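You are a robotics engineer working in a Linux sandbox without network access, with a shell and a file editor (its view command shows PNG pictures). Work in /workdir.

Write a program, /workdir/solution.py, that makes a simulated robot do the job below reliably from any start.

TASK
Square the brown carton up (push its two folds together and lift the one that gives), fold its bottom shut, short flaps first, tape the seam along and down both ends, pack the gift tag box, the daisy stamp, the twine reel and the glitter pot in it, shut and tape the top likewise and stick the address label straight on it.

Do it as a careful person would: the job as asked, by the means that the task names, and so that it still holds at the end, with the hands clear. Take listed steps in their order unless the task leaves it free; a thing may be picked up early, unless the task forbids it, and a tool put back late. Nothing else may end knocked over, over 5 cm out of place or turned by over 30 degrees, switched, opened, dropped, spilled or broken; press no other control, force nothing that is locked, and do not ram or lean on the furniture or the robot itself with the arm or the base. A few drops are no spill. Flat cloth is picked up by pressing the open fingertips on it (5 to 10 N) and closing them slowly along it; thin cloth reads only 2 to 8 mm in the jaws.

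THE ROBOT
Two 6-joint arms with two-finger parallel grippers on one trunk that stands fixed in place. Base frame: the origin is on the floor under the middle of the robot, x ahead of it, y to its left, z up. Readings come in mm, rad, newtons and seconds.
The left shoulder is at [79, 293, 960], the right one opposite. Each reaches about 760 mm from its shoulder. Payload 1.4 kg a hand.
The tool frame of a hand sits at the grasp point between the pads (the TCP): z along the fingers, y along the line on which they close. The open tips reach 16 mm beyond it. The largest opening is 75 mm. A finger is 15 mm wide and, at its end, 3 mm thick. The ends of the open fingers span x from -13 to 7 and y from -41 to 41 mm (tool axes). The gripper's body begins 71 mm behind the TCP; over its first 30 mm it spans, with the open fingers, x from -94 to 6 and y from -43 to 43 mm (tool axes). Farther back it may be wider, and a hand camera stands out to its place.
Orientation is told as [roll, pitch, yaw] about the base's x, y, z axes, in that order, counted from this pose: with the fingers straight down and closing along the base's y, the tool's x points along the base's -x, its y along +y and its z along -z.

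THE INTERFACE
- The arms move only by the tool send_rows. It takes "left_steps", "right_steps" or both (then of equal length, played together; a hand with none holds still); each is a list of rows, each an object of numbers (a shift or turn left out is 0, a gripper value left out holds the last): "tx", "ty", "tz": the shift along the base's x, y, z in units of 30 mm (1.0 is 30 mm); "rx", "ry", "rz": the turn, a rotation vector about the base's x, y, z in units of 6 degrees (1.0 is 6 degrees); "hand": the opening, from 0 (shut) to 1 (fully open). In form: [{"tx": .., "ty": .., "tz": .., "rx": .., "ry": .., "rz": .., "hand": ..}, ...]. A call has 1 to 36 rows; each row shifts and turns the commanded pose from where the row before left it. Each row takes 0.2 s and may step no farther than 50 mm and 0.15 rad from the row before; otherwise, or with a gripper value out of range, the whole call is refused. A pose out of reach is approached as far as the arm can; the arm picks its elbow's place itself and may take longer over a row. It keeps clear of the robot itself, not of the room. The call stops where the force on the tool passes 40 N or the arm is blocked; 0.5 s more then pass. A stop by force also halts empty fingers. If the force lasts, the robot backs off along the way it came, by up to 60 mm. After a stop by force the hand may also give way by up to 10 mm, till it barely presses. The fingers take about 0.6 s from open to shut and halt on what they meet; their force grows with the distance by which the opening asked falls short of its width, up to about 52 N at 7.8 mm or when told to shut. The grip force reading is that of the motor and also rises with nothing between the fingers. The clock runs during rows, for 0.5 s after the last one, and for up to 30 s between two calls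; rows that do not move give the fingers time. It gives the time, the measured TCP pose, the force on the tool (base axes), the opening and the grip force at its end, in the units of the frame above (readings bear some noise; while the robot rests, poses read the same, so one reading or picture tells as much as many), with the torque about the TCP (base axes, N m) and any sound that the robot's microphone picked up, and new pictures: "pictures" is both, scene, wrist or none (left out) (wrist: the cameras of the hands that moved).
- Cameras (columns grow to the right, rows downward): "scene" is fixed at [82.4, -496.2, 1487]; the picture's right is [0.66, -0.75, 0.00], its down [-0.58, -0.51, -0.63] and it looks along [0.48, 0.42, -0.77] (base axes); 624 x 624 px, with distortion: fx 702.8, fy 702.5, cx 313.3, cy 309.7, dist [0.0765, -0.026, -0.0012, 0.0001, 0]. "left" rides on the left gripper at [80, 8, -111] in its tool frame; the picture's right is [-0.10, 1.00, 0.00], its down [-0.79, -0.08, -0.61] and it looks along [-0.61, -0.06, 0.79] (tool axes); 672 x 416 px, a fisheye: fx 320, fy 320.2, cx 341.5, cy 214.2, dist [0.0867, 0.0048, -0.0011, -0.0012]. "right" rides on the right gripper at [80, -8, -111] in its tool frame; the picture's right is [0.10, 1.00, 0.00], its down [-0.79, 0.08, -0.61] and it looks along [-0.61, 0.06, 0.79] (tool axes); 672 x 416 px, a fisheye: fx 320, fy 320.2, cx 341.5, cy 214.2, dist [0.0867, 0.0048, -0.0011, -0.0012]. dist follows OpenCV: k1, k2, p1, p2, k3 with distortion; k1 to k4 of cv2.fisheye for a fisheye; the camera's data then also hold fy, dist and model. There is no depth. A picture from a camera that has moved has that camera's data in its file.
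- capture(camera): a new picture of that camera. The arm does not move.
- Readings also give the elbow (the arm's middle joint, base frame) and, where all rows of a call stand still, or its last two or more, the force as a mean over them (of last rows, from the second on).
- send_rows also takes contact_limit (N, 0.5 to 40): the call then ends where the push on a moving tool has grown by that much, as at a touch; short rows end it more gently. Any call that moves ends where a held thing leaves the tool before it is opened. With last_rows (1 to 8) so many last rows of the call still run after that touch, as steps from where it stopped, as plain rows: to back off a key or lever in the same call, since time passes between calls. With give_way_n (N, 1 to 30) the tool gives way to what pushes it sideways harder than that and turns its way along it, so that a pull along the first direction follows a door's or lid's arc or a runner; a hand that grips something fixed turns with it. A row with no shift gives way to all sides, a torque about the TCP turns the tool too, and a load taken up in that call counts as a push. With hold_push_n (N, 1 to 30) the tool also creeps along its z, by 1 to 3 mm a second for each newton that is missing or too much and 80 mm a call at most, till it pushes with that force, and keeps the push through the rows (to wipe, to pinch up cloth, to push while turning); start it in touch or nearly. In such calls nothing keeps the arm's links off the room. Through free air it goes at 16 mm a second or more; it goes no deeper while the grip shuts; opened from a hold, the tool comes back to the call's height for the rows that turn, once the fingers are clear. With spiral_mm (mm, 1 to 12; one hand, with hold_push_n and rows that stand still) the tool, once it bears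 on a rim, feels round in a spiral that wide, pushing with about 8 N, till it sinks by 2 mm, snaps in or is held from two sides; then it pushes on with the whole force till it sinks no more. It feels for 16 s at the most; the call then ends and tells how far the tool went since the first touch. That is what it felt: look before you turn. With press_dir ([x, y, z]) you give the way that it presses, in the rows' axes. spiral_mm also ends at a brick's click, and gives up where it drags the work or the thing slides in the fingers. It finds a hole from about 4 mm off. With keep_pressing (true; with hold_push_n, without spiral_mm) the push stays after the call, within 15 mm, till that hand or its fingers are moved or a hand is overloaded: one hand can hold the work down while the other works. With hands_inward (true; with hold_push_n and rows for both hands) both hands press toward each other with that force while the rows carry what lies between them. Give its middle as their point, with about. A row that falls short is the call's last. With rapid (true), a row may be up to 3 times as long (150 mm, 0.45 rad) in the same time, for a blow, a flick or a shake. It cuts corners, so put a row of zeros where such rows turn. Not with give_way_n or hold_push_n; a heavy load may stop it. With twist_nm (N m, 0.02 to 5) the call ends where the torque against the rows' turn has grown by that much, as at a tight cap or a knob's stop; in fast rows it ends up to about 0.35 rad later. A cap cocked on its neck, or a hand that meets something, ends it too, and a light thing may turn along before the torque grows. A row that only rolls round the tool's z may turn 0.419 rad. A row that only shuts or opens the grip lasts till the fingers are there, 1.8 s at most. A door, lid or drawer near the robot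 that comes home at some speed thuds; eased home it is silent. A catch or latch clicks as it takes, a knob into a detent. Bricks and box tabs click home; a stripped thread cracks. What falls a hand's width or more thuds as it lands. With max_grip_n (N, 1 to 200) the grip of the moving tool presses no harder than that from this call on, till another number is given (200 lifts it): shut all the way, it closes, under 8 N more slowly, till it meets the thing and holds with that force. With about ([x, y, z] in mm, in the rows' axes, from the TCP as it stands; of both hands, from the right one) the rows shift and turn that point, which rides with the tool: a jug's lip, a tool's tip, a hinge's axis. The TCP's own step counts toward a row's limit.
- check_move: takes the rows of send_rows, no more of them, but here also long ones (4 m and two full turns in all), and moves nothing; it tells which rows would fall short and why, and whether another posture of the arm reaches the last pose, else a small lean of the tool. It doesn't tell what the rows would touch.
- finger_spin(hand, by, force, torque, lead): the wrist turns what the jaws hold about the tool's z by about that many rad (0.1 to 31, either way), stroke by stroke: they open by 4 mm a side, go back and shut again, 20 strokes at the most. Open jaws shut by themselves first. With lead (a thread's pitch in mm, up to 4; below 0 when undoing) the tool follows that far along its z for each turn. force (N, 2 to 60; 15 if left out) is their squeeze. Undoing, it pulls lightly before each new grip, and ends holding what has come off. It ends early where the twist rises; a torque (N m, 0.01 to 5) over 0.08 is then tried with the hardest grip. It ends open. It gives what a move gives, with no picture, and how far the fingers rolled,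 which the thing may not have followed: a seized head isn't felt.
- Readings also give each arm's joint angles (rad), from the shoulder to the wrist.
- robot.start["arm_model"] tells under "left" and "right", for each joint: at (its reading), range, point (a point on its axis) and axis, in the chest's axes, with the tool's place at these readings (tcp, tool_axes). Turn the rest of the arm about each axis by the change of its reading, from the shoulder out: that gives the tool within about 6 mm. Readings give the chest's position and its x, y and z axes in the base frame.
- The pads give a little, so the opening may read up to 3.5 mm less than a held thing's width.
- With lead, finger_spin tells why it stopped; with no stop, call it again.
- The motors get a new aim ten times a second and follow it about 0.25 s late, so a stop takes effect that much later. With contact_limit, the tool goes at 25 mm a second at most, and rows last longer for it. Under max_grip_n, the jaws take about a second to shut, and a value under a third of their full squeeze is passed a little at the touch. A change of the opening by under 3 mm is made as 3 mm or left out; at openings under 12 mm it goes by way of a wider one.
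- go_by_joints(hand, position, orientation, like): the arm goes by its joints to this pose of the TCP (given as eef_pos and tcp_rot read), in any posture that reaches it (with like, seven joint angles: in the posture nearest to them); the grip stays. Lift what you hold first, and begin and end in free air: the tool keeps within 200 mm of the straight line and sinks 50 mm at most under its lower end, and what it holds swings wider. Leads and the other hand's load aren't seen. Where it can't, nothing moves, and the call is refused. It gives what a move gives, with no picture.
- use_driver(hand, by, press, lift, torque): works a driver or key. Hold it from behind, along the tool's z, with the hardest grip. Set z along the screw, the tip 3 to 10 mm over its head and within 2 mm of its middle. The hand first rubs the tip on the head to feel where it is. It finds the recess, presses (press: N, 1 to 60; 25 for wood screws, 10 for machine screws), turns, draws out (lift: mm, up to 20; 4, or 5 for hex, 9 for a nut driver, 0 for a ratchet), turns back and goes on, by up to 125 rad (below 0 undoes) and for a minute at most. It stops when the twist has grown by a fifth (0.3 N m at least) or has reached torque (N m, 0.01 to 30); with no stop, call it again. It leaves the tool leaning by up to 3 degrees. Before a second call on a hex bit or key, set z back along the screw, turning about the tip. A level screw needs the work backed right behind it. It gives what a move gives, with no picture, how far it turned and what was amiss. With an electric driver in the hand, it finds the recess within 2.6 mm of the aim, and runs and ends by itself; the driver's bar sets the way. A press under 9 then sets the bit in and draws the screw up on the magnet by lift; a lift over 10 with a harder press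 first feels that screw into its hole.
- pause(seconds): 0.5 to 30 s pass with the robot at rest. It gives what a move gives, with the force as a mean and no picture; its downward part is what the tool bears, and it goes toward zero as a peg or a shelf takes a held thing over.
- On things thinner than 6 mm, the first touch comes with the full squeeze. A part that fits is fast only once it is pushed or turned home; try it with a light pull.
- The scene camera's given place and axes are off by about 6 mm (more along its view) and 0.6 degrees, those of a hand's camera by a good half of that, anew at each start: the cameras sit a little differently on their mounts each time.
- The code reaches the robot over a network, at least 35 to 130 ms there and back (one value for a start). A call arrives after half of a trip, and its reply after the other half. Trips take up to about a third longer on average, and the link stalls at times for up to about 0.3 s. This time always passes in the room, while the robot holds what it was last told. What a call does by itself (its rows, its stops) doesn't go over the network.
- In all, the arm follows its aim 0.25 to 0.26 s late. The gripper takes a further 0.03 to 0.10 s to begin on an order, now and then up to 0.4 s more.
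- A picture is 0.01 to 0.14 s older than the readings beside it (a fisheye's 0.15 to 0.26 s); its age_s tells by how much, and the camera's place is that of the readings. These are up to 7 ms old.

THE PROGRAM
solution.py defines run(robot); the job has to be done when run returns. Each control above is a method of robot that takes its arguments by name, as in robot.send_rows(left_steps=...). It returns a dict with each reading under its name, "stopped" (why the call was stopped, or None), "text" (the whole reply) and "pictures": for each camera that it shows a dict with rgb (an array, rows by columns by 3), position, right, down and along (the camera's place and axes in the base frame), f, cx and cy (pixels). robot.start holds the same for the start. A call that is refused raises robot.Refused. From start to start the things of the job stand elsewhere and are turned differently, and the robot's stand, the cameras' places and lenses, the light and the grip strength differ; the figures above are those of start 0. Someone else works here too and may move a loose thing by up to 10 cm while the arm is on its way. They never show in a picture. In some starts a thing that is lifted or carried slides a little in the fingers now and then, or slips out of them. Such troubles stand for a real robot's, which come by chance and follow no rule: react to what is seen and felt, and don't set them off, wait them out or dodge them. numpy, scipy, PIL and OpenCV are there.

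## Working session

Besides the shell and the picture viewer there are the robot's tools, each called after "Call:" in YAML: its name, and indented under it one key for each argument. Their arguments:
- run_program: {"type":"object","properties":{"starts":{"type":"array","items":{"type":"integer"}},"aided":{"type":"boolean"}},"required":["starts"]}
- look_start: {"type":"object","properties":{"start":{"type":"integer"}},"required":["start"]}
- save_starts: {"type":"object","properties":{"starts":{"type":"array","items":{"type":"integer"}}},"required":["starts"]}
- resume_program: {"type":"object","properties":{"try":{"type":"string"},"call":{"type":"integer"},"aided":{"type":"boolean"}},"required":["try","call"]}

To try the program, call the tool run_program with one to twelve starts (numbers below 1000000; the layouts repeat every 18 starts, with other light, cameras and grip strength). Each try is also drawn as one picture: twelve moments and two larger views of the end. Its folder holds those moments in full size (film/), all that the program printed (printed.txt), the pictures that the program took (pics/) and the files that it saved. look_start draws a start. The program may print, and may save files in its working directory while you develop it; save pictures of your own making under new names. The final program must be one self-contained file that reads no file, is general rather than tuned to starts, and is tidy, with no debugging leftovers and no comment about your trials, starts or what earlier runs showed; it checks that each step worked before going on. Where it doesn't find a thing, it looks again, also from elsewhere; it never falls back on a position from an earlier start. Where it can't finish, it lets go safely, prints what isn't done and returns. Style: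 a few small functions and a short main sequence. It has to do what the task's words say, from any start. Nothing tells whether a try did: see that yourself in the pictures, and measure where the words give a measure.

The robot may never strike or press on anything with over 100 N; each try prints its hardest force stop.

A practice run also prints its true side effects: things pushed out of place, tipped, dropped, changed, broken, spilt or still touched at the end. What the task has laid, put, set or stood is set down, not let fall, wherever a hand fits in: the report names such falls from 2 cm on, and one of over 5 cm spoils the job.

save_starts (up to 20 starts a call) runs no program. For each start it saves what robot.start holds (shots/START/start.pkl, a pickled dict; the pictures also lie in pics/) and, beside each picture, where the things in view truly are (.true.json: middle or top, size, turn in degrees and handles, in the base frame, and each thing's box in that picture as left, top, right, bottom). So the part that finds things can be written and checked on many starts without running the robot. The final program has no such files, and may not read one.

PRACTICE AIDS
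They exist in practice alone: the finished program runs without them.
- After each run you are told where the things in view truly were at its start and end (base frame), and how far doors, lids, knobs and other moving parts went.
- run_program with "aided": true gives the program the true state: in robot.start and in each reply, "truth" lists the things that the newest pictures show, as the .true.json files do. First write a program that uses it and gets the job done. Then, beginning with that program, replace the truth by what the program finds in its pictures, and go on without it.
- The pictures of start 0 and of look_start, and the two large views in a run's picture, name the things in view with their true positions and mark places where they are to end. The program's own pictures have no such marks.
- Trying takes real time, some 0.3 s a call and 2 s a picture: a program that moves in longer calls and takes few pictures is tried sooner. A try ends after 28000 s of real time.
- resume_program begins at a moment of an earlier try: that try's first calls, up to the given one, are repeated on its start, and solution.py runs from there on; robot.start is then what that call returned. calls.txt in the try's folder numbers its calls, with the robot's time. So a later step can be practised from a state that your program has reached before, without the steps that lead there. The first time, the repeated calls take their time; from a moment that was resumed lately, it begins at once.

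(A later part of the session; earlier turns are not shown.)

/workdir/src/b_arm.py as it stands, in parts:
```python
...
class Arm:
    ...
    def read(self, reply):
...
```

```bash
cd /workdir && cat src/g_gun.py src/y_job.py src/z_run.py
```

```text
# ---------------------------------------------------------------- the tape gun

ROLLER, ROLL = vec(142, -48, 0), vec(37, 12, 0)
GUN = vec(*[[x, -16, 0, 19] for x in range(-140, -20, 25)], *[[37 + 28 * np.cos(a), 12 + 28 * np.sin(a), 0, 32] for a in np.arange(7) * 0.9],
          [100, 0, 0, 27], [120, -30, 14, 14], [120, -30, -14, 14], [142, -48, 14, 13], [142, -48, -14, 13])


def gun_grip(at, lean, slant=0):
    """The hand's pose on the handle, in the gun's frame: leaning toward the roll, with the camera behind."""
    return pose((at, -16, -6 + lean / 5.5), turn(Z, slant) @ facing(turn(Y, -lean) @ -Z, -X))


WORK_GRIP = gun_grip(-42, 0) @ pose(R=turn(Z, 180))


def gun_on_seam(y, z, degrees):
    """The gun's pose in the carton's frame, with its roller at y, z and its nose pointing at an angle from the seam."""
    nose = turn(X, degrees) @ Y
    R = np.column_stack([nose, np.cross(nose, X), -X])
    return pose(vec(0, y, z) - R @ ROLLER, R)


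def hold_gun(arm, grip):
    """Tells the arm that it holds the gun by this grip."""
    arm.load, arm.grip, arm.taken_at = "gun", grip, arm.goal
    arm.held = np.column_stack([apply(inv(grip), GUN[:, :3]), GUN[:, 3]])
    arm.weight, arm.weight_at, arm.point = 4.0, apply(inv(grip), (25, 0, 0)), apply(inv(grip), ROLLER)


def gun_room(rig, guns):
    """How far the gun in these poses stays from other things, and its weight from the table's edge."""
    bodies = (guns[..., None, :, :] @ pose(GUN[:, :3]))[..., :3, 3]
    gaps = distances(bodies, rig.fixtures(*rig.carton.blocks(), but=("table", "gun"))) - GUN[:, 3]
    return np.minimum(gaps.min(-1), (inv(rig.mat) @ guns[..., None, :, :] @ pose(vec(0, 50)[:, None] * X))[..., 0, 3].min(-1) - TABLE_EDGE - 18)


def down_to_work_grip(rig, places):
    grips = above(rig.right, places @ WORK_GRIP, 0, 12)
    return np.stack([above(rig.right, grips, 60), grips], -3)


def gun_berths(rig):
    """Places for the lying gun from which the hand can take it for work, and what each costs."""
    grid = itertools.product(range(-245, 101, 12), range(-420, -59, 18), range(-132, 133, 12))
    places = rig.mat @ flat_pose(*vec(*grid).T, 29) @ pose(-WORK_GRIP[:3, 3] * (1, 1, 0))
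    places = places[rig.right.margin(places @ WORK_GRIP) > -0.5]
    places = places[gun_room(rig, places) > 12]
    ways = down_to_work_grip(rig, places)
    marks = rate(rig.right, ways, rig.fixtures(*rig.carton.blocks(), but=["gun"]), 0.8)
    inward = (inv(rig.mat) @ places[:, None] @ pose(GUN[:, :3]))[..., 1, 3].max(1) + MAT[1] + 30
    costs = np.array([gap(rig.places["gun"], place) @ (0.04, 0.04) for place in places]) + np.maximum(inward, 0) / 10 - np.minimum(marks, 4)
    costs += 60 * np.linalg.norm(ways[:, 1, :2, 2], axis=1)
    good = marks > np.clip(0.7 * marks.max(initial=0), 0, 1.5)
    order = np.argsort(costs + 999 * ~good)[:min(80, good.sum())]
    if not len(order):
        raise Trouble("there is no place from which the tape gun can be taken")
    return places[order], costs[order] - costs[order[0]]


def take_gun(rig, way_to):
    """Takes the gun by its handle, on a way that depends on its place. Returns that way.
    A handle that is met aslant is held lightly at first, so that the gun can swing into line."""
    arm = rig.right
    way = reach_for(rig, arm, "gun", way_to, 0.8)
    grip = inv(rig.places["gun"]) @ way[1]
    askew = np.cross(grip[:3, 1], Y * np.sign(grip[1, 1]))
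    slant = np.degrees(np.arcsin(abs(askew[2])))
    rig.move({arm: way[1]}, speed=15, within=1.5)
    rig.grip({arm: 0}, rows=7, max_grip_n=14 if slant > 5 else 200)
    note("gun width", arm.width, slant)
    rig.expect(19 < arm.width < 26 + slant, "the fingers missed the tape gun's handle")
    rig.homes.setdefault("gun", rig.places.pop("gun"))
    hold_gun(arm, pose(grip[:3, 3], Rotation.from_rotvec(np.arcsin(askew)).as_matrix() @ grip[:3, :3]))
    return way


def swing_gun(rig, places, costs):
    """Takes the lying gun with the camera behind it, and slides it to the best of these places, or else to one on the way there.
    Held by the very end of its handle, it can neither be raised nor turned far."""
    arm, shares = rig.right, vec(0, 0, 0, 0.33, 0.67, 1, 1, 1)
    options = vec(*itertools.product((-70, -95, -120), (0, 15, 30, 45), [0]), *itertools.product((-138, -147), (45, 55, 60), (0, -12, -24, -36)))
    by_end = options[:, 0] < -125
    grips = np.array([gun_grip(at, lean, slant * (shares == 0)) @ pose(-(10 + lean) * vec(1, 0, 0, 0, 0, 0, 0, 0.3)[:, None] * Z) for at, lean, slant in options])
    lifts = pose(np.where(by_end[:, None], vec(45, -3, -3, -3, -3, -3, -3, 40), vec(45, 0, 8, 8, 8, 8, 0, 40))[..., None] * Z)
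    places = np.concatenate([places, rig.mat @ flat_pose(*vec(*itertools.product((-130, -190), (-250, -310), (-30, -10))).T, 29)])
    costs = np.r_[costs, np.full(8, 40)]

    def way_to(start):
        guns = np.array([slide(start, place, shares) for place in places])
        tight = 5 * np.maximum(8 - gun_room(rig, guns[:, 3:6]).min(1), 0)
        moves = vec(*[gap(start, place) for place in places])
        totals = (costs + tight + 100 * (costs == 40) * (moves[:, 0] < 60))[:, None] + 80 * (moves[:, 1:] > 45) * by_end - options @ (0.1, 0, 0.2)
        paths = (lifts @ guns[:, None] @ grips).reshape(-1, 8, 4, 4)
        paths[:, -1] = above(arm, paths[:, -1], 0)
        return rig.choose(arm, paths, rig.carton.blocks(), 0.8, totals.ravel(), ["gun"])

    way = take_gun(rig, way_to)
    arm.weight *= arm.grip[0, 3] > -125
    rig.go({arm: way[2:4]}, speed=10)
    rig.go({arm: way[4:-1]}, speed=10, max_grip_n=200)
    rig.move({arm: way[-2]}, speed=6, within=8)
    set_free(rig, arm, 0.8, way[-1])
    rig.rest(arm)
    seek(rig, "gun")


def plan_work_grip(rig, place):
    return best(rig.right, down_to_work_grip(rig, place[None]), rig.fixtures(*rig.carton.blocks(), but=["gun"]), 0.8)


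def hub_shift(rig):
    """How far from its expected place the hand's camera sees the blue hub of the gun that the hand holds."""
    if rig.robot is None:
        return np.zeros(3)
    view, gun = rig.look(rig.right), rig.right.true() @ inv(rig.right.grip)
    shifts, circle = vec(*itertools.product(range(-24, 25, 2), (-3, 0, 3), range(-30, 13, 2))), turn(Z, np.arange(90, 271, 10))[:, :, 0]
    rings = [view.sample(tones_of(view)[..., 2], apply(gun, ROLL + 27 * Z + shifts[:, None] + radius * circle)).mean(1) for radius in (34, 36.5, 39.5, 42)]
    note("hub", shifts[np.argmax(vec(-1, -1, 1, 1) @ rings)])
    return shifts[np.argmax(vec(-1, -1, 1, 1) @ rings)]


def lift_gun(rig):
    """Takes the gun up and to the right end of the carton. If it has slid in the fingers by then, it has to be taken anew."""
    arm = rig.right
    take_gun(rig, lambda place: rig.adopt(arm, *plan_work_grip(rig, place)))
    before, start = hub_shift(rig), rig.carton.T @ gun_on_seam(-HALF[1] - 48, TOP - 48, 268) @ arm.grip
    rig.adopt(arm, 0, (LADEN_REACH - np.linalg.norm((start[:3, 3] - arm.base)[:2])) / 7, None)
    rig.move({arm: above(arm, arm.goal, 30)}, speed=10)
    rig.travel(arm, start, speed=25)
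    rig.expect(np.linalg.norm(hub_shift(rig) - before) < 9 + 4 * rig.attempt, "the tape gun has slid in the fingers")


def hold_seam(rig):
    """Closes both long flaps with the left hand's fingers, drawing them together toward the seam."""
    arm, carton = rig.left, rig.carton
    lean, y = vec(*itertools.product(range(10, 61, 5), (50, 75))).T
    axes = carton.T[:3, :3] @ turn(X, -lean) @ facing(-Z, Y)
    paths = touch(apply(carton.T, y[:, None, None] * Y + (TOP + vec(72, 35, 15, 0))[:, None] * Z), Z, axes[:, None])[0]
    shut = carton.moved()
    shut.folds.update({(kind, side, 1): 90 for kind, side in PANELS})
    plan = rig.choose(arm, paths, shut.blocks() + arm_blocks(rig.right), 1, weakness(arm, paths[:, -1], 14) + y / 25)
    rig.travel(arm, plan[0], within=2)
    for T, press, opening in zip([*plan[1:], plan[-1]], (2, 5, 7, 11), (1, 0.7, 0.4, 0.3)):
        arm.opening = opening
        rig.work({arm: [(T, -press * Z)]}, most=3)
    rig.or_else, carton.folds = [carton.moved()], shut.folds


def steady(rig, stops, press):
    """Presses the left hand's fingertips on the taped top, clear of the gun's further way."""
    guns = rig.carton.T @ np.array([gun_on_seam(*stop[:3]) for stop in stops[::2]])
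    things = [part for T in guns for part in blocks_of("gun", T) + arm_blocks(rig.right, T @ rig.right.grip, 0.3)]
    press_top(rig, rig.left, vec(*[(x, y, x / 9) for x in (0, 20, 40, 60) for y in (-60, -30, 0, 30, 60)]), press, things)


def roll(rig, stops, backing=0.0, press=0.0, speed=6, most=3):
    """Takes the roller through stops (y, z, the nose's angle, push along y, push along z). The left hand may back the carton and press on it."""
    (left, right), carton = rig.arms, rig.carton
    pushes = vec(*[(0, *stop[3:]) for stop in stops]) @ carton.T[:3, :3].T
    paths = {right: list(zip(rig.choose(right, carton.T @ np.array([[gun_on_seam(*stop[:3]) for stop in stops]]) @ right.grip, [], 0.3), pushes))}
    if backing:
        paths[left] = [(left.goal, -backing * push * (1, 1, 0) - press * Z) for push in pushes]
    rig.work(paths, speed, within=4, most=most, helper=left)
    gunlog(rig)


def tape(rig):
    """Runs the gun up the right end, along the seam and down the left end, and cuts the tape there."""
    (left, right), carton = rig.arms, rig.carton
    end, top, low = HALF[1] + 12, TOP + 11, TOP - 48
    hold_seam(rig)
    rig.sounds = ""
    for push in (6.5, 9):
        if not rig.heard("rip"):
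            rig.move({right: carton.T @ gun_on_seam(-end - 10, low, 268) @ right.grip}, speed=10, within=2)
            roll(rig, [(-end, low, 268, 0, 0), (-end, low, 268, push, 0), (-end, TOP - 16, 264, push, 0), (-end, TOP - 14, 264, 0, 0)], 0.6, 14)
            snap(rig, "wall")
            glance(rig)
    rig.expect(rig.heard("rip"), "the tape did not take hold")
    roll(rig, [(-end - 2, TOP + 5, 260, 0, 0), (-end + 8, top + 3, 258, 0, 0), (-99, top + 1, 256, 1, -1), (-91, top, 255, 1, -4), (-89, top, 255, 0.5, -11)], most=5)
    snap(rig, "corner")
    lift_off(rig, left)
    roll(rig, [(y, top, 243 - y / 8, 0.5, -11) for y in (-55, -10, 35, 80)], speed=10)
    snap(rig, "along")
    rig.expect(not rig.heard("snap"), "the tape has parted")
    glance(rig)
    stops = [(80, top, 233, 0, -11), (96, top, 230, 0.5, -9), (104, top, 229, 0.5, -2), (end + 3, top - 3, 228, 0.5, 0), (end + 4, TOP - 14, 226, 0, -0.5),
             (end, TOP - 16, 225, -6, 0), (end, low, 224, -6, -0.5), (end, low, 240, -5, 0), (end, low, 255, -3, 0), (end + 30, low + 10, 255, 0, 0)]
    steady(rig, stops, 25)
    roll(rig, stops[1:5])
    roll(rig, stops[5:7], 0.5, 25)
    snap(rig, "down")
    for _ in range(3):
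        if not rig.heard("snap"):
            roll(rig, stops[7:9], 0.5, 25)
    roll(rig, stops[9:], 0.5, 25)
    snap(rig, "cut")
    rig.expect(rig.heard("snap"), "the tape was not cut")
    rig.or_else = []
    lift_off(rig, left)


# ---------------------------------------------------------------- the job

def spots(rig, ideal, heading_at, height, outline=box(-78, 78, -108, 108), footing=vec([-70, 0], [0, -102], [0, 102]), count=14, rightmost=-150):
    """Free places for the carton with its footing on the table, unlike each other, those nearest to an ideal place and heading first."""
    places = apply(rig.mat, [(x, y, 0) for x in range(-190, 101, 10) for y in range(rightmost, 201, 10)])
    turns = vec(0, -12, 12, -24, 24)
    poses = pose(places[:, None], turn(Z, vec(*map(heading_at, places))[:, None] + turns)).reshape(-1, 4, 4)
    rim = np.concatenate([np.linspace(a, b, 6, endpoint=False) for a, b in zip(outline, np.roll(outline, 1, 0))])
    rim, feet = (points @ np.swapaxes(poses[:, :3, :2], 1, 2) + poses[:, None, :3, 3] + 15 * Z for points in (rim, footing))
    free = (apply(inv(rig.mat), feet)[..., 0].min(1) > TABLE_EDGE + 15) & (distances(rim, rig.fixtures(but=["table"])).min(1) > 25)
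    costs = (np.linalg.norm(places[:, :2] - ideal, axis=1)[:, None] / 40 + np.abs(turns) / 12).ravel()
    chosen = []
    for T in poses[free][np.argsort(costs[free])]:
        if len(chosen) < count and not any(within(T, other, 35, 10) for other in chosen):
            chosen.append(T)
    return [pose(height * Z) @ T for T in chosen]


def near_arm(rig):
    return min(rig.arms, key=lambda arm: np.linalg.norm(arm.base - apply(rig.mat, -150 * X)))


def squaring_spots(rig):
    return spots(rig, (400, -80), lambda place: np.mean([arm.bearing(place) for arm in rig.arms]) + 20, HALF[2] + FLAP)


def standing_spots(rig):
    return [T @ pose(R=turn(Z, -rig.carton.shear / 3)) for T in squaring_spots(rig)]


def survey(rig):
    """Finds the things of the job, with the arms out of the way."""
    mat = rig.mat
    rig.places.update(gun=mat @ pose((0, -320, 29)), feeder=mat @ pose((70, 310, 75)), tray=mat @ pose((-105, 320, 0)))
    rig.rest(*rig.arms)
    rig.places["leaflet"] = find_leaflet(rig.look(), mat)
    for name in ("gun", "feeder", "tray", *GOODS):
        rig.places.setdefault(name, rig.places["tray"] @ pose(4 * Z, turn(Z, 90)))
        seek(rig, name)
    rig.places["label"] = rig.places["feeder"]
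    rig.carton = lying(mat @ pose((-55, 60, 0)), FLAT)


def seek(rig, name):
    """Finds a thing with the scene camera, or else with a hand's camera from above."""
    if not find(rig, name):
        poses = pose(rig.places[name][:3, 3], DOWNWARD) @ pose((30, 0, -160))
        arm, plan = rig.either({arm: best(arm, poses[:, None], rig.around(arm), 1, 20 * DOWNWARD[:, 2, 2]) for arm in rig.arms})
        rig.travel(arm, plan[0])
        rig.expect(find(rig, name, arm), f"the {name} was not found")
        rig.rest(arm)


def lay_out(rig):
    """Draws the flat carton to a place where the hands can open it, unless it lies in one."""
    def trial(rig, front):
        rig.carton = lying(front, FLAT)
        open_up(rig)
        stand_up(rig, standing_spots(rig)[0])

    others = [T @ pose(75 * Y) for T in spots(rig, (410, -210), lambda _: heading(rig.mat) / 3, 0, box(-112, 112, -166, 166), vec([-30, -35], [-60, 180]), 20)]
    for enough in (0.1, -0.6, -1.4):
        front = underside(rig.carton)
        goal = rehearsed(rig, [front] + others, trial, enough)
        if within(front, goal, 12, 4):
            break
        drag_flat(rig, goal)
        locate(rig)
        others = [goal]


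def erect(rig):
    locate(rig, shears=UNSQUARED)
    if not rig.carton.stands() and rig.carton.shear < -62:
        if rig.carton.shear < -80:
            lay_out(rig)
        open_up(rig)
        locate(rig, shears=UNSQUARED)
        rig.expect(rig.carton.shear > -62, "the carton did not open")


def stand(rig):
    erect(rig)
    if not rig.carton.stands():
        stand_up(rig, rehearsed(rig, standing_spots(rig), stand_up))
        locate(rig, shears=UNSQUARED[1:])
        rig.expect(rig.carton.stands(), "the carton fell back")


def fold_both_shorts(rig):
    """Folds the short flaps that are still up, the far hand's first."""
    for side in (near_arm(rig).sign, -near_arm(rig).sign):
        if rig.carton.folds["short", side, 1] < 20 and not rig.packed:
            bend(rig, "short", side)
            locate(rig)
        if rig.carton.folds["short", side, 1] < 76:
            fold_down(rig, side)
            locate(rig)
            rig.expect(rig.carton.folds["short", side, 1] >= 76, "a short flap sprang back")


def square_up(rig):
    locate(rig, shears=[rig.carton.shear + more for more in (0, -12, 12)])
    if abs(rig.carton.shear) > 5:
        square(rig, rehearsed(rig, squaring_spots(rig), square))
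        locate(rig, shears=range(-24, 17, 8))
        rig.expect(abs(rig.carton.shear) < 5, "the carton did not stay square")


def fold_shorts(rig):
    def trial(rig, spot):
        shift(rig, spot)
        fold_both_shorts(rig)

    locate(rig)
    if abs(rig.carton.shear) > 8 and rig.carton.is_tube():
        square_up(rig)
    arm = near_arm(rig)
    options = spots(rig, (400, -80 * arm.sign), lambda place: arm.bearing(place) - 20 * arm.sign, rig.carton.T[2, 3] - TABLE)
    shift(rig, rehearsed(rig, [rig.carton.T] * within(rig.carton.T, options[0], 80, 30) + options, trial, 0.4))
    fold_both_shorts(rig)


def ready_gun(rig):
    """Moves the lying gun till the hand can take it for work."""
    for _ in range(3):
        if plan_work_grip(rig, rig.places["gun"])[1] < 0:
            swing_gun(rig, *gun_berths(rig))


def fold_both_longs(rig):
    for side in (-1, 1):
        if rig.carton.folds["long", side, 1] < 20:
            bend(rig, "long", side)
            locate(rig)
    press_long(rig)


def run_tape(rig):
    lift_gun(rig)
    tape(rig)
    put_back(rig, rig.right)
    rig.rest(rig.right)


def fold_longs(rig):
    def trial(rig, spot):
        shift(rig, spot)
        ready_gun(rig)
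        fold_both_longs(rig)
        run_tape(rig)
        if rig.packed:
            lay_label(rig)

    def heading_at(place):
        return rig.right.bearing(place) + np.interp(np.linalg.norm((place - rig.right.base)[:2]), (540, 595), (27, 13))

    locate(rig)
    if min(rig.carton.folds["long", side, 1] for side in (1, -1)) < 20:
        shift(rig, rehearsed(rig, spots(rig, (455, -120), heading_at, rig.carton.T[2, 3] - TABLE, count=24, rightmost=-30), trial, 0.8))
    ready_gun(rig)
    fold_both_longs(rig)


def tape_end(rig):
    ready_gun(rig)
    locate(rig)
    run_tape(rig)
    locate(rig)
    rig.expect(rig.robot is None or tape_shown(rig.look(), rig.carton) > -0.25, "the tape does not cover the seam")


def turn_over(rig):
    def trial(rig, spot):
        tip_over(rig, spot)
        stand_up(rig, on_bottom(spot))

    locate(rig)
    if rig.carton.folds["long", 1, 1] > 45:
        rig.turning_spot = rehearsed(rig, spots(rig, (470, -90), lambda place: rig.right.bearing(place) + 42, 78, box(-60, 135, -108, 108), vec([-55, 0], [0, -102], [0, 102])), trial, 0.5)
        tip_over(rig, rig.turning_spot)
        locate(rig)
    if not rig.carton.stands():
        stand_up(rig, on_bottom(rig.turning_spot))
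        locate(rig)
    rig.expect(rig.carton.stands() and rig.carton.folds["long", 1, 1] < 45, "the carton did not turn over")


def pack_goods(rig):
    def trial(rig, spot):
        shift(rig, spot)
        for _ in GOODS:
            pack(rig, near_arm(rig), next_good(rig))

    arm = near_arm(rig)
    locate(rig)
    if not rig.packed:
        shift(rig, rehearsed(rig, spots(rig, (425, -215 * arm.sign), arm.bearing, TOP), trial, 0.8))
    while len(rig.packed) < len(GOODS):
        locate(rig)
        find(rig, next_good(rig))
        pack(rig, arm, next_good(rig))


def return_gun(rig):
    seek(rig, "gun")
    home, offsets = rig.homes["gun"], vec(*itertools.product((0, -15, -28, 15), (0, -15, 15), (0, -10, -18, 10)))
    for _ in range(3):
        if not within(rig.places["gun"], home, 40, 24):
            swing_gun(rig, home @ flat_pose(*offsets.T, 0), np.abs(offsets).sum(1) / 5)
    rig.expect(within(rig.places["gun"], home, 40, 24), "the tape gun is not back in its place")


def stick_label(rig):
    locate(rig)
    seek(rig, "feeder")
    lay_label(rig)
    locate(rig)
    rig.places["label"] = rig.carton.T @ LABEL_PLACE
    rig.expect(find(rig, "label", reach=60), "the label is not on the carton")
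    note("label at", apply(inv(rig.carton.T), rig.places["label"][:3, 3]), heading(inv(rig.carton.T) @ rig.places["label"]))
    smooth_down(rig, rig.places.pop("label"))
    snap(rig, "labelled")


STEPS = [("measure the cameras and arms", calibrate), ("find the things", survey), ("open the carton", erect), ("stand it up", stand),
         ("square it", square_up), ("fold the bottom's short flaps", fold_shorts),
         ("fold the bottom's long flaps", fold_longs), ("tape the bottom", tape_end), ("turn the carton over", turn_over),
         ("pack the goods", pack_goods), ("fold the top's short flaps", fold_shorts), ("fold the top's long flaps", fold_longs),
         ("tape the top", tape_end), ("stick the label on", stick_label), ("put the tape gun back", return_gun)]


def ease_off(rig, arm):
    if arm.push.any():
        rig.follow({arm: [arm.now()]}, speed=15)
    arm.accept()


def let_go(rig, arm):
    if arm.load and arm.width > 10:
        put_back(rig, arm)
    elif arm.load in GOODS and all(np.abs(apply(inv(rig.carton.T), arm.goal[:3, 3]))[:2] < HALF[:2] - 20):
        rig.packed[arm.load] = stowed(arm.load)
    elif arm.load:
        rig.places[arm.load] = pose((arm.goal - arm.taken_at)[:3, 3] * (1, 1, 0)) @ arm.taken_at @ inv(arm.grip)
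    arm.unload()
    rig.grip({arm: min(arm.width / 75 + 0.3, 1)}, max_grip_n=200)
    if rig.places:
        rig.follow({arm: [lifted(arm.goal)]}, speed=15)
        arm.accept()
        rig.rest(arm)


def withdraw(rig):
    """Ends all pushing, sets down what the hands hold, lets go and takes the arms out of the way."""
    for action, arm in itertools.product((ease_off, let_go), rig.arms):
        try:
            action(rig, arm)
        except Exception as trouble:
            print(f"The {arm.side} arm could not withdraw: {trouble}.")


def persist(rig, step, tries=5):
    """Does a step, and begins it anew if something goes wrong, making do with less room each time. Tells whether it was done."""
    for attempt in range(tries):
        rig.attempt, rig.least = attempt, -2.5 - 1.5 * attempt
        try:
            step(rig)
            return True
        except Exception as trouble:
            print(f"Trouble: {trouble}.")
            troubled(rig, trouble)
            withdraw(rig)
    return False


def run(robot):
    rig = Rig(robot)
    for k, (_, step) in enumerate(STEPS):
        if not persist(rig, step):
            print("Not done:", ", ".join(words for words, _ in STEPS[k:]) + ".")
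            if rig.homes and step is not return_gun:
                persist(rig, return_gun, 1)
            return
    print("The carton is packed, taped and labelled.")
```

```bash
cd /workdir && cp -r src v/src_107 && cat > final.py <<'EOF'
import glob, re, ast, builtins, sys
head = '''"""Erects a carton, tapes its bottom, packs four goods, tapes its top and labels it.

The hands' cameras and the arms are first measured against the mat. Each step then looks at the carton, rehearses its
moves on a model to pick a place for the work, does them and checks the result; a step that goes wrong is begun anew.
"""
'''
text = "".join(open(f).read() for f in sorted(glob.glob("src/[a-z]*.py")))
text = re.sub(r"(?m)^ *(note|snap|brief|gunlog|noted|located|troubled)\(.*\n", "", text)
if text.startswith('"""'):
    print("has docstring:", text[:400])
else:
    text = head + text
open("final_solution.py", "w").write(text)
tree = ast.parse(text)
stored = {n.id for n in ast.walk(tree) if isinstance(n, ast.Name) and isinstance(n.ctx, ast.Store)} | {n.name for n in ast.walk(tree) if isinstance(n, (ast.FunctionDef, ast.ClassDef))} \
    | {n.arg for n in ast.walk(tree) if isinstance(n, ast.arg)} | {(a.asname or a.name).split(".")[0] for n in ast.walk(tree) if isinstance(n, (ast.Import, ast.ImportFrom)) for a in n.names} \
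    | {n.name for n in ast.walk(tree) if isinstance(n, ast.ExceptHandler)}
loaded = {n.id for n in ast.walk(tree) if isinstance(n, ast.Name) and isinstance(n.ctx, ast.Load)}
attrs = {n.attr for n in ast.walk(tree) if isinstance(n, ast.Attribute) and isinstance(n.ctx, ast.Load)}
print("undefined:", loaded - stored - set(dir(builtins)))
print("never used:", stored - loaded - attrs)
print("attrs never read:", {n.attr for n in ast.walk(tree) if isinstance(n, ast.Attribute) and isinstance(n.ctx, ast.Store)} - attrs)
for f in ast.walk(tree):
    if isinstance(f, ast.FunctionDef):
        s = {n.id for n in ast.walk(f) if isinstance(n, ast.Name) and isinstance(n.ctx, ast.Store)} | {a.arg for a in f.args.args}
        l = {n.id for n in ast.walk(f) if isinstance(n, ast.Name) and isinstance(n.ctx, ast.Load)}
        if s - l - {"_", "self"}: print("unused in", f.name, s - l - {"_", "self"})
print(len(text.splitlines()), "lines")
EOF
python3 final.py; grep -n "SystemExit\|print(\|open(\|truth\|imwrite\|#" final_solution.py | grep -v "# -----" | cut -c1-170; head -20 final_solution.py
```

```text
undefined: set()
never used: {None, 'near', '__init__', 'run', '_', '__'}
attrs never read: {'force'}
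unused in adopt {'merit'}
2334 lines
169:GIVE = 1 / vec(80, 80, 80, 10, 10, 10) + SAG  # Of each joint and link, in rad for each N m.
172:LADEN_REACH = 664  # Farther out, an arm sags so much under the tape gun that it counts as blocked.
173:# Spread of an arm's unknowns: joint offsets, camera mount, stand, sag.
264:        # Sag and push together must not leave a laden hand so far behind its command that it counts as blocked.
328:# Balls (x, y, z, radius) that cover the arm: one open finger, the hand, the wrist and the two long links.
338:# Boxes (two corners each) that cover the things, each in its own frame. The table and the room have the mat's frame.
458:# A plan is (merit, mark, path): the mark tells how much room the path leaves, the merit also counts what it costs.
541:        self.or_else, self.unsure = [], []  # Other ways in which the carton may have come to lie, and flaps to be measured anew.
591:                    arm.aim = between(arm.reading, arm.aim, 0.5)  # Since the stop, it has sagged about half way under its load.
1376:        slants = np.maximum(paths[:, 1, 2, 2] + 0.7, 0)  # The flanks of the fingers are smooth: only their ends hold.
1396:    # Where the fold juts out over the table's edge, the fingers push it with their roots: so the wrist gives less.
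1408:    # The fingertip's low corner should lead, and meet the fold at the height of its crease.
1893:# Name: width, height, whether it is round, and its place on the carton's floor.
1909:def wide_open(name):
1935:    return best(arm, grips_on(name, place, lean), rig.fixtures(*rig.carton.blocks(), but=[name]), wide_open(name))
1945:    way = reach_for(rig, arm, name, lambda place: rig.adopt(arm, *plan_pick(rig, arm, name, place, lean)), wide_open(name))
1969:    takes = rate(arm, np.array([grips_on(name, spot, lean)[0] for spot in spots]), room, wide_open(name))
1972:    marks = np.minimum(np.minimum(rate(giver, lays.reshape(-1, 2, 4, 4), room, wide_open(name)).reshape(len(leans), -1), takes), firsts[giver][:, None] - np.abs(lean
1978:    set_free(rig, giver, wide_open(name), way[0])
2310:            print(f"The {arm.side} arm could not withdraw: {trouble}.")
2321:            print(f"Trouble: {trouble}.")
2330:            print("Not done:", ", ".join(words for words, _ in STEPS[k:]) + ".")
2334:    print("The carton is packed, taped and labelled.")
"""Erects a carton, tapes its bottom, packs four goods, tapes its top and labels it.

The hands' cameras and the arms are first measured against the mat. Each step then looks at the carton, rehearses its
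moves on a model to pick a place for the work, does them and checks the result; a step that goes wrong is begun anew.
"""
import copy
import itertools
import re

import cv2
import numpy as np
from scipy import ndimage, stats
from scipy.optimize import least_squares
from scipy.spatial import cKDTree
from scipy.spatial.transform import Rotation

TABLE = 740.0
X, Y, Z = np.eye(3)
DOWN = np.diag([-1.0, 1.0, -1.0])
```

```bash
cd /workdir && sed -n 196,262p runs/107_start149/log.txt | cut -c1-210; echo ======; sed -n 196,240p runs/107_start158/log.txt | cut -c1-210; echo =====; sed -n 552,600p runs/107_start157/log.txt | cut -c1-200
```

```text
[380]     [428.  69. 866.] -32.0 90 lb88 fb53 bb53 rb88 lw89 l [-0.3 -1.4  3.2] [ 0.5 -0.5 -0.8]
[381]     [428.  68. 866.] -32.0 90 lb89 fb73 bb71 rb89 lw89 l [ 0.7 -3.6  0.1] [ 0.  0. -5.]
[382]     [428.  69. 866.] -32.0 90 lb90 fb90 bb89 rb90 lw88 l [ 1.  -3.2  0.7] [ 0.  0. -7.]
[383]     [428.  70. 866.] -32.0 90 lb90 fb90 bb90 rb90 lw88 l [ 1.9 -3.   1.7] [  0.   0. -11.]
[386] plan right 110.7 10.7 tape_end/run_tape/tape/roll
[389]     [428.  70. 866.] -32.0 90 lb90 fb90 bb90 rb90 lw88 r [-3.1  0.3 -4.2] [-0.1  0.2 -0.4] l [ 2.4 -1.5  1.1] [  0.   0. -14.]
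[391]     [428.  69. 866.] -32.0 90 lb90 fb90 bb90 rb90 lw88 r [-2.2  0.2 -2.6] [-5.6  3.9 -1. ] l [ 2.3 -1.4  1.4] [  3.3  -2.1 -14. ]
[394]     [428.  70. 866.] -32.0 90 lb90 fb90 bb90 rb90 lw88 r [1.8 4.3 5.7] [-4.7  3.6  0.2] l [ 2.3 -1.4  1.4] [  3.3  -2.1 -14. ]
[397]     [428.  70. 866.] -32.0 90 lb90 fb90 bb90 rb90 lw88 r [-3.1 -2.8 -5.3] [-0.7  0.3  0.4] l [ 2.7 -1.6  1.4] [  0.   0. -14.]
[397]     [428.  70. 866.] -32.0 90 lb90 fb90 bb90 rb90 lw88 roller [   4.  -121.6   44.3] th 263 F [ 1.9  1.3 -4.9]  rip rip rip
[398]     [428.  70. 866.] -32.0 90 lb90 fb90 bb90 rb90 lw88 wall
[399]   fit 18 [(-2, np.int64(42), np.int64(16))]
[399]   fit 114 [(-2, np.int64(42), np.int64(16)), (5, np.int64(14), np.int64(61))]
[399] plan right 110.6 10.6 tape_end/run_tape/tape/roll
[400]     [428.  70. 866.] -32.0 90 lb90 fb90 bb90 rb90 lw88 r [-2.9  1.3  1.4] [0. 0. 0.]
[402]     [428.  70. 866.] -32.0 90 lb90 fb90 bb90 rb90 lw88 r [-1.2 -0.3 -2.1] [-0.4 -0.1  0.1]
[405]     [428.  70. 866.] -32.0 90 lb90 fb90 bb90 rb90 lw88 r [ 6.1 -1.4  2.1] [-0.   0.1 -1.3]
[406]     [428.  69. 866.] -32.0 90 lb90 fb90 bb90 rb90 lw88 r [1.1 3.6 0.7] [ 0.4  0.2 -4.4]
[407]     [428.  69. 866.] -32.0 90 lb90 fb90 bb90 rb90 lw88 r [-0.9  3.6 -0.7] [  1.    0.3 -10. ]
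[407]     [428.  69. 866.] -32.0 90 lb90 fb90 bb90 rb90 lw88 roller [ -2.5 -91.7  64.7] th 254 F [2.9 1.5 6.1]  rip rip rip rip
[408]     [428.  69. 866.] -32.0 90 lb90 fb90 bb90 rb90 lw88 corner
[410] plan right 112.3 12.3 tape_end/run_tape/tape/roll
[413]     [427.  69. 866.] -32.0 90 bb90 fb90 rb90 lb90 lw88 r [ 0.6  6.6 -0.7] [  0.6   1.7 -10. ]
[414]     [427.  69. 866.] -32.0 90 lb90 bb90 fb90 rb90 lw88 r [ 1.6 -2.2 -2.6] [  0.8   2.  -10.2]
[415]     [427.  69. 866.] -32.0 90 lb90 bb90 fb90 rb90 lw88 r [ 1.4 -0.8 -2.7] [  0.9   1.9 -10.6]
[416]     [421.  70. 868.] -32.0 89 lb90 bb90 fb90 rb90 lw88 r [ 0.3 -1.5 -3.6] [  1.1   1.9 -11.3]
[416]     [421.  70. 868.] -32.0 89 lb90 bb90 fb90 rb90 lw88 roller [ 1.1 81.1 67.6] th 233 F [-1.  -4.5  5. ] : rip rip rip rip, rip rip rip
[417]     [421.  70. 868.] -32.0 89 lb90 bb90 fb90 rb90 lw88 along
[418]   fit 18 [(0, np.int64(149), np.int64(73))]
[418]   fit 114 [(0, np.int64(149), np.int64(73)), (0, np.int64(149), np.int64(73))]
[418] located [466.2 138.6 867. ] shear 0.1 moved [7.5 1.4] err [ 6.   2.7 -1. ] 1.2 tilt 89 flaps [90. 90. 90. 90.] lb90 bb90 fb90 rb90 lw88
[418] plan left 96.3 3.0 tape_end/run_tape/tape/steady/press_top
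[422] plan right 112.4 12.4 tape_end/run_tape/tape/roll
[425]     [424.  70. 867.] -32.0 90 lb90 bb90 fb90 rb90 lw88 r [ 2.1  3.3 -1.5] [  1.2   1.5 -10.1]
[428]     [427.  69. 866.] -32.0 90 lb90 bb90 fb90 rb90 lw88 r [3.3 0.1 7.3] [ 2.1  1.8 -2.7]
[429] STOPPED short [array([21.8,  3. ])] tape_end/run_tape/tape/roll/work
[430] STOPPED short [array([26.9,  2.8])] tape_end/run_tape/tape/roll/work
[431] STOPPED short [array([32.6,  3.2])] tape_end/run_tape/tape/roll/work
[431]     [427.  69. 866.] -32.0 90 lb90 bb90 fb90 rb90 lw88 r [-13.    6.   -3.4] [-0.8  1.2  0.4]
[432] STOPPED short [array([45.2,  1.7])] tape_end/run_tape/tape/roll/work
[433] STOPPED short [array([39.8,  3.4])] tape_end/run_tape/tape/roll/work
[434] STOPPED short [array([39.3,  3.4])] tape_end/run_tape/tape/roll/work
[435] STOPPED short [array([38.7,  3.4])] tape_end/run_tape/tape/roll/work
[435] TROUBLE a hand was stopped at work: out of reach persist/tape_end/run_tape/tape/roll/work/expect
[436]     [427.  69. 866.] -32.0 90 lb90 bb90 fb90 rb90 lw88 trouble
[437] STOPPED short [array([122.3,  26.9])] withdraw/ease_off
[438] STOPPED short [array([21.4,  2.9])] withdraw/ease_off
[452]   fit 18 [(-4, np.int64(49), np.int64(190))]
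[452]   fit 114 [(-4, np.int64(49), np.int64(190)), (4, np.int64(112), np.int64(138)), (0, np.int64(103), np.int64(141))]
[454]   fit 18 [(-4, np.int64(46), np.int64(193)), (-16, np.int64(70), np.int64(160)), (14, np.int64(82), np.int64(130))]
[454]   fit 114 [(-4, np.int64(46), np.int64(193)), (-16, np.int64(70), np.int64(160)), (14, np.int64(82), np.int64(130)), (4, np.int64(111), np.int64(138)), (-13, np.int64(88), np.int64(143)), (10, np.int64(84
[454]   fit 220 [(-4, np.int64(46), np.int64(193)), (-16, np.int64(70), np.int64(160)), (14, np.int64(82), np.int64(130)), (4, np.int64(111), np.int64(138)), (-13, np.int64(88), np.int64(143)), (10, np.int64(84
[454] located [578.6 245.5 867. ] shear -2.8 moved [155.1  77.4] err [2.7 2.1 1. ] 0.6 tilt 90 flaps [90. 90. 90. 90.] bb90 lb90 rb90 lw88
[455] plan right 100.2 0.2 tape_end/run_tape/lift_gun/take_gun/reach_for
[458] find gun hand score 0.82 moved [6.3 2.3] err [2.3 1.4] -0.4
[463] gun width 22.0 0.5321818149373452
[465] hub [ 2. -3. -4.]
[465] plan right 0 -38.7 tape_end/run_tape/lift_gun
[465] TROUBLE the right hand cannot get at its work persist/tape_end/run_tape/lift_gun/adopt
[466]     [629. 188. 866.] 46.0 90 lb90 fb90 lw88 trouble
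[479] plan right 93.8 0.8 tape_end/ready_gun/swing_gun/take_gun/reach_for/way_to
[486] find gun scene score 0.00 moved [17.9 11. ] err [14.9  1.8] 15.0
[489] find gun scene score 0.56 moved [7.9 3.6]
[489] plan right 93.9 0.9 tape_end/ready_gun/swing_gun/take_gun/reach_for/way_to
[493] find gun scene score 0.00 moved [11.1 16. ] err [15.9  2.2] 16.5
[495] gun width 21.8 9.438503757925059e-15
[505] find gun scene score 0.55 moved [1.3 0.7]
======
[392] ===== tape the bottom
[393] plan right 87.9 1.7 tape_end/ready_gun/swing_gun/take_gun/reach_for/way_to
[395] find gun scene score 0.53 moved [0.1 0.1] err [-0.8 -3. ] 1.0
[397] gun width 21.9 6.239812503538396e-15
[408] find gun scene score 0.57 moved [3.9 0.5]
[409]   fit 18 [(0, np.int64(250), np.int64(26))]
[409] located [495.6 104.4 867. ] shear 0.4 moved [2.1 0.3] err [-2.2 -0.4  1. ] -0.3 tilt 90 flaps [ 88. 102.  52.  52.] lb88 bb53 lw89
[410] plan right 101.5 1.5 tape_end/run_tape/lift_gun/take_gun/reach_for
[416] find gun hand score 0.77 moved [3.4 0.4] err [-3.4 -0.7] -0.5
[419] gun width 22.0 0.4675446076577582
[421] hub [  0.   0. -16.]
[421] plan right 0 -0.1 tape_end/run_tape/lift_gun
[426] hub [  0.   0. -14.]
[426] plan left 105.3 7.3 tape_end/run_tape/tape/hold_seam
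[431]     [455.  41. 866.] -34.0 90 lb88 fb52 bb53 rb90 lw89 l [ 1.6 -2.5  3.8] [ 0.5 -0.6 -1.2]
[432]     [454.  39. 866.] -34.0 90 lb89 bb69 fb72 rb90 lw89 l [ 1.1 -2.8 -2.3] [ 0.  0. -5.]
[433]     [453.  39. 866.] -33.0 90 lb90 fb89 bb89 rb90 lw88 l [ 2.7 -3.  -0.3] [ 0.  0. -7.]
[434]     [453.  39. 866.] -33.0 90 lb90 fb90 bb90 rb90 lw88 l [ 3.8 -2.8  0.9] [  0.   0. -11.]
[436] STOPPED stopped in row 2 (right hand): the arm was blocked; the commanded pose is now the measured one tape_end/run_tape/tape/move
[436] TROUBLE a hand was stopped: stopped in row 2 (right hand): the arm was blocked; the commanded pose is now the measured one persist/tape_end/run_tape/tape/move/go/expect
[437]     [456.  38. 866.] -33.0 90 lb90 bb85 fb86 rb90 lw89 trouble
[445] STOPPED short [array([0., 0.])] withdraw/let_go/put_back/set_free/grip
[451]   fit 18 [(-1, np.int64(210), np.int64(59))]
[451]   fit 114 [(-1, np.int64(210), np.int64(59)), (-1, np.int64(210), np.int64(59)), (-1, np.int64(248), np.int64(29))]
[451] located [489.5 108.6 867. ] shear -1.5 moved [7.4 1.7] err [-2.5 -0.   1. ] -0.6 tilt 90 flaps [ 88. 102.  52.  52.] lb89 bb53 lw87
[452] plan right 101.1 1.1 tape_end/run_tape/lift_gun/take_gun/reach_for
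[459] find gun hand score 0.80 moved [6.  3.3] err [-4.6  1.2] 0.0
[464] gun width 21.9 0.49536068426184865
[466] hub [  0.   0. -14.]
[466] plan right 0 -0.2 tape_end/run_tape/lift_gun
[471] hub [  0.  -3. -12.]
[471] plan left 105.3 7.3 tape_end/run_tape/tape/hold_seam
[476]     [449.  45. 866.] -32.0 90 lb89 fb53 bb53 rb90 lw87 l [ 2.4 -0.9  5.4] [ 0.5 -0.3 -0.8]
[477]     [449.  45. 866.] -32.0 90 lb89 fb72 bb73 rb90 lw87 l [2.4 0.2 0.2] [ 0.  0. -5.]
[478]     [449.  47. 866.] -33.0 90 lb90 fb90 bb90 rb90 lw87 l [ 3.7  1.6 -0. ] [ 0.  0. -7.]
[479]     [449.  47. 866.] -33.0 90 lb90 fb90 bb90 rb90 lw87 l [4.6 0.7 1.1] [  0.   0. -11.]
[481] STOPPED stopped in row 1 (right hand): the arm was blocked; the commanded pose is now the measured one tape_end/run_tape/tape/move
[481] TROUBLE a hand was stopped: stopped in row 1 (right hand): the arm was blocked; the commanded pose is now the measured one persist/tape_end/run_tape/tape/move/go/expect
[482]     [452.  46. 866.] -33.0 90 lb90 fb85 bb86 rb90 lw88 trouble
[487] STOPPED short [array([48.8,  5.5])] withdraw/let_go/put_back/travel
[487] TROUBLE 'gun' persist/tape_end/ready_gun
[488]     [448.  50. 866.] -27.0 90 rb90 fb53 trouble
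[502] plan right 87.9 1.7 tape_end/ready_gun/swing_gun/take_gun/reach_for/way_to
[506] find gun scene score 0.55 moved [9.9 0.6] err [-0.8 -0.4] 0.1
[509] gun width 21.9 3.2044106286950724e-15
=====
[960] CHECKPOINT 13 t 1917.8 real 2563 cpu 444
[960] ===== stick the label on
[961]   fit 18 [(4, np.int64(182), np.int64(24))]
[961] located [462.   92.4 793. ] shear 3.9 moved [0. 0.] err [ 7.7 10.2  1. ] -0.7 tilt 90 flaps [90. 90. 90. 90.] lt91 ft90 lw88
[962] find feeder scene score 0.90 moved [0.2 1.9] err [11.3 10.9] -1.2
[963] plan left 98.2 6.5 stick_label/lay_label/plan_label
[963] plan left 97.5 5.0 stick_label/lay_label/plan_label
[965] find feeder scene score 0.92 moved [0.8 1.3] err [12. 11.] 0.1
[967]     [484. 153. 792.] -26.0 90 lt91 ft90 bt90 rt93 lw88 label
[969] STOPPED stopped in row 3 (left hand): the held thing left the tool; the commanded pose is now the measured one stick_label/lay_label/grip
[969] label width 0.0
[973]     [484. 153. 792.] -26.0 90 ft90 lt91 bt90 rt93 lw88 over
[974] plan right 106.6 6.7 stick_label/lay_label/press_top
[989]   fit 18 [(4, np.int64(184), np.int64(22))]
[989] located [462.   92.4 793. ] shear 3.9 moved [0. 0.] err [ 7.7 10.2  1. ] -0.7 tilt 90 flaps [90. 90. 90. 90.] lt90 ft90 lw88
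[990] find label scene score 0.06 moved [86.2 25.4] err [   2.8 -397.6] -1.1
[990] TROUBLE the label is not on the carton persist/stick_label/expect
[991]     [484. 153. 792.] -26.0 90 lt90 ft90 lw88 trouble
[998]   fit 18 [(4, np.int64(184), np.int64(22))]
[998] located [462.   92.4 793. ] shear 3.9 moved [0. 0.] err [ 7.7 10.2  1. ] -0.7 tilt 90 flaps [90. 90. 90. 90.] lt90 ft90 lw88
[999] find feeder scene score 0.84 moved [3.3 2.4] err [11.5 11. ] -0.4
[1000] plan left 98.7 7.0 stick_label/lay_label/plan_label
[1000] plan left 97.5 5.0 stick_label/lay_label/plan_label
[1003] find feeder scene score 0.86 moved [0.8 1.3] err [12.1 11.3] -1.7
[1005]     [484. 153. 792.] -26.0 90 lt90 ft90 bt90 rt93 lw88 label
[1007] label width 0.0
[1014]     [484. 153. 792.] -26.0 90 ft90 lt90 bt90 rt93 lw88 over
[1015] plan right 106.6 6.7 stick_label/lay_label/press_top
[1028]   fit 18 [(4, np.int64(184), np.int64(22))]
[1028] located [462.   92.5 793. ] shear 3.9 moved [0. 0.] err [ 7.6 10.3  1. ] -0.7 tilt 90 flaps [90. 90. 90. 90.] lt90 ft90 lw88
[1029] find label scene score 0.01 moved [56.9  0.9] err [  36.9 -348.9] 23.4
[1029] TROUBLE the label is not on the carton persist/stick_label/expect
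[1030]     [484. 153. 792.] -26.0 90 lt90 ft90 lw88 trouble
[1037]   fit 18 [(4, np.int64(185), np.int64(21))]
[1037] located [462.   92.4 793. ] shear 3.9 moved [0. 0.] err [ 7.6 10.2  1. ] -0.7 tilt 90 flaps [90. 90. 90. 90.] lt90 ft90 lw88
[1038] find feeder scene score 0.78 moved [6.  1.9] err [11.7 10.2] 0.2
[1039] plan left 99.0 6.5 stick_label/lay_label/plan_label
[1039] plan left 97.5 5.0 stick_label/lay_label/plan_label
[1042] find feeder scene score 0.84 moved [0.8 1.8] err [12.1 10.8] -1.6
[1044]     [484. 153. 792.] -26.0 90 fb90 lt90 ft90 bt90 rt93 lw88 label
[1047] label width 0.0
[1051]     [484. 153. 792.] -26.0 90 fb90 ft90 lt90 bt90 rt93 lw88 over
[1052] plan right 106.6 6.7 stick_label/lay_label/press_top
[1068]   fit 18 [(4, np.int64(186), np.int64(21))]
[1068] located [467.   90.7 793. ] shear 3.9 moved [5.3 0.3] err [ 7.3 10.6  1. ] -0.4 tilt 90 flaps [90. 90. 90. 90.] lt90 ft90 lw88
[1069] find label scene score 0.93 moved [2.2 2. ] err [ 9.8 10.4] -1.4
[1069] label at [32.3  1.8 53. ] -91.95901657643883
[1069] plan left 114.2 7.3 stick_label/smooth_down
[1084]     [488. 151. 792.] -25.0 90 lt90 ft90 lw88 labelled
```

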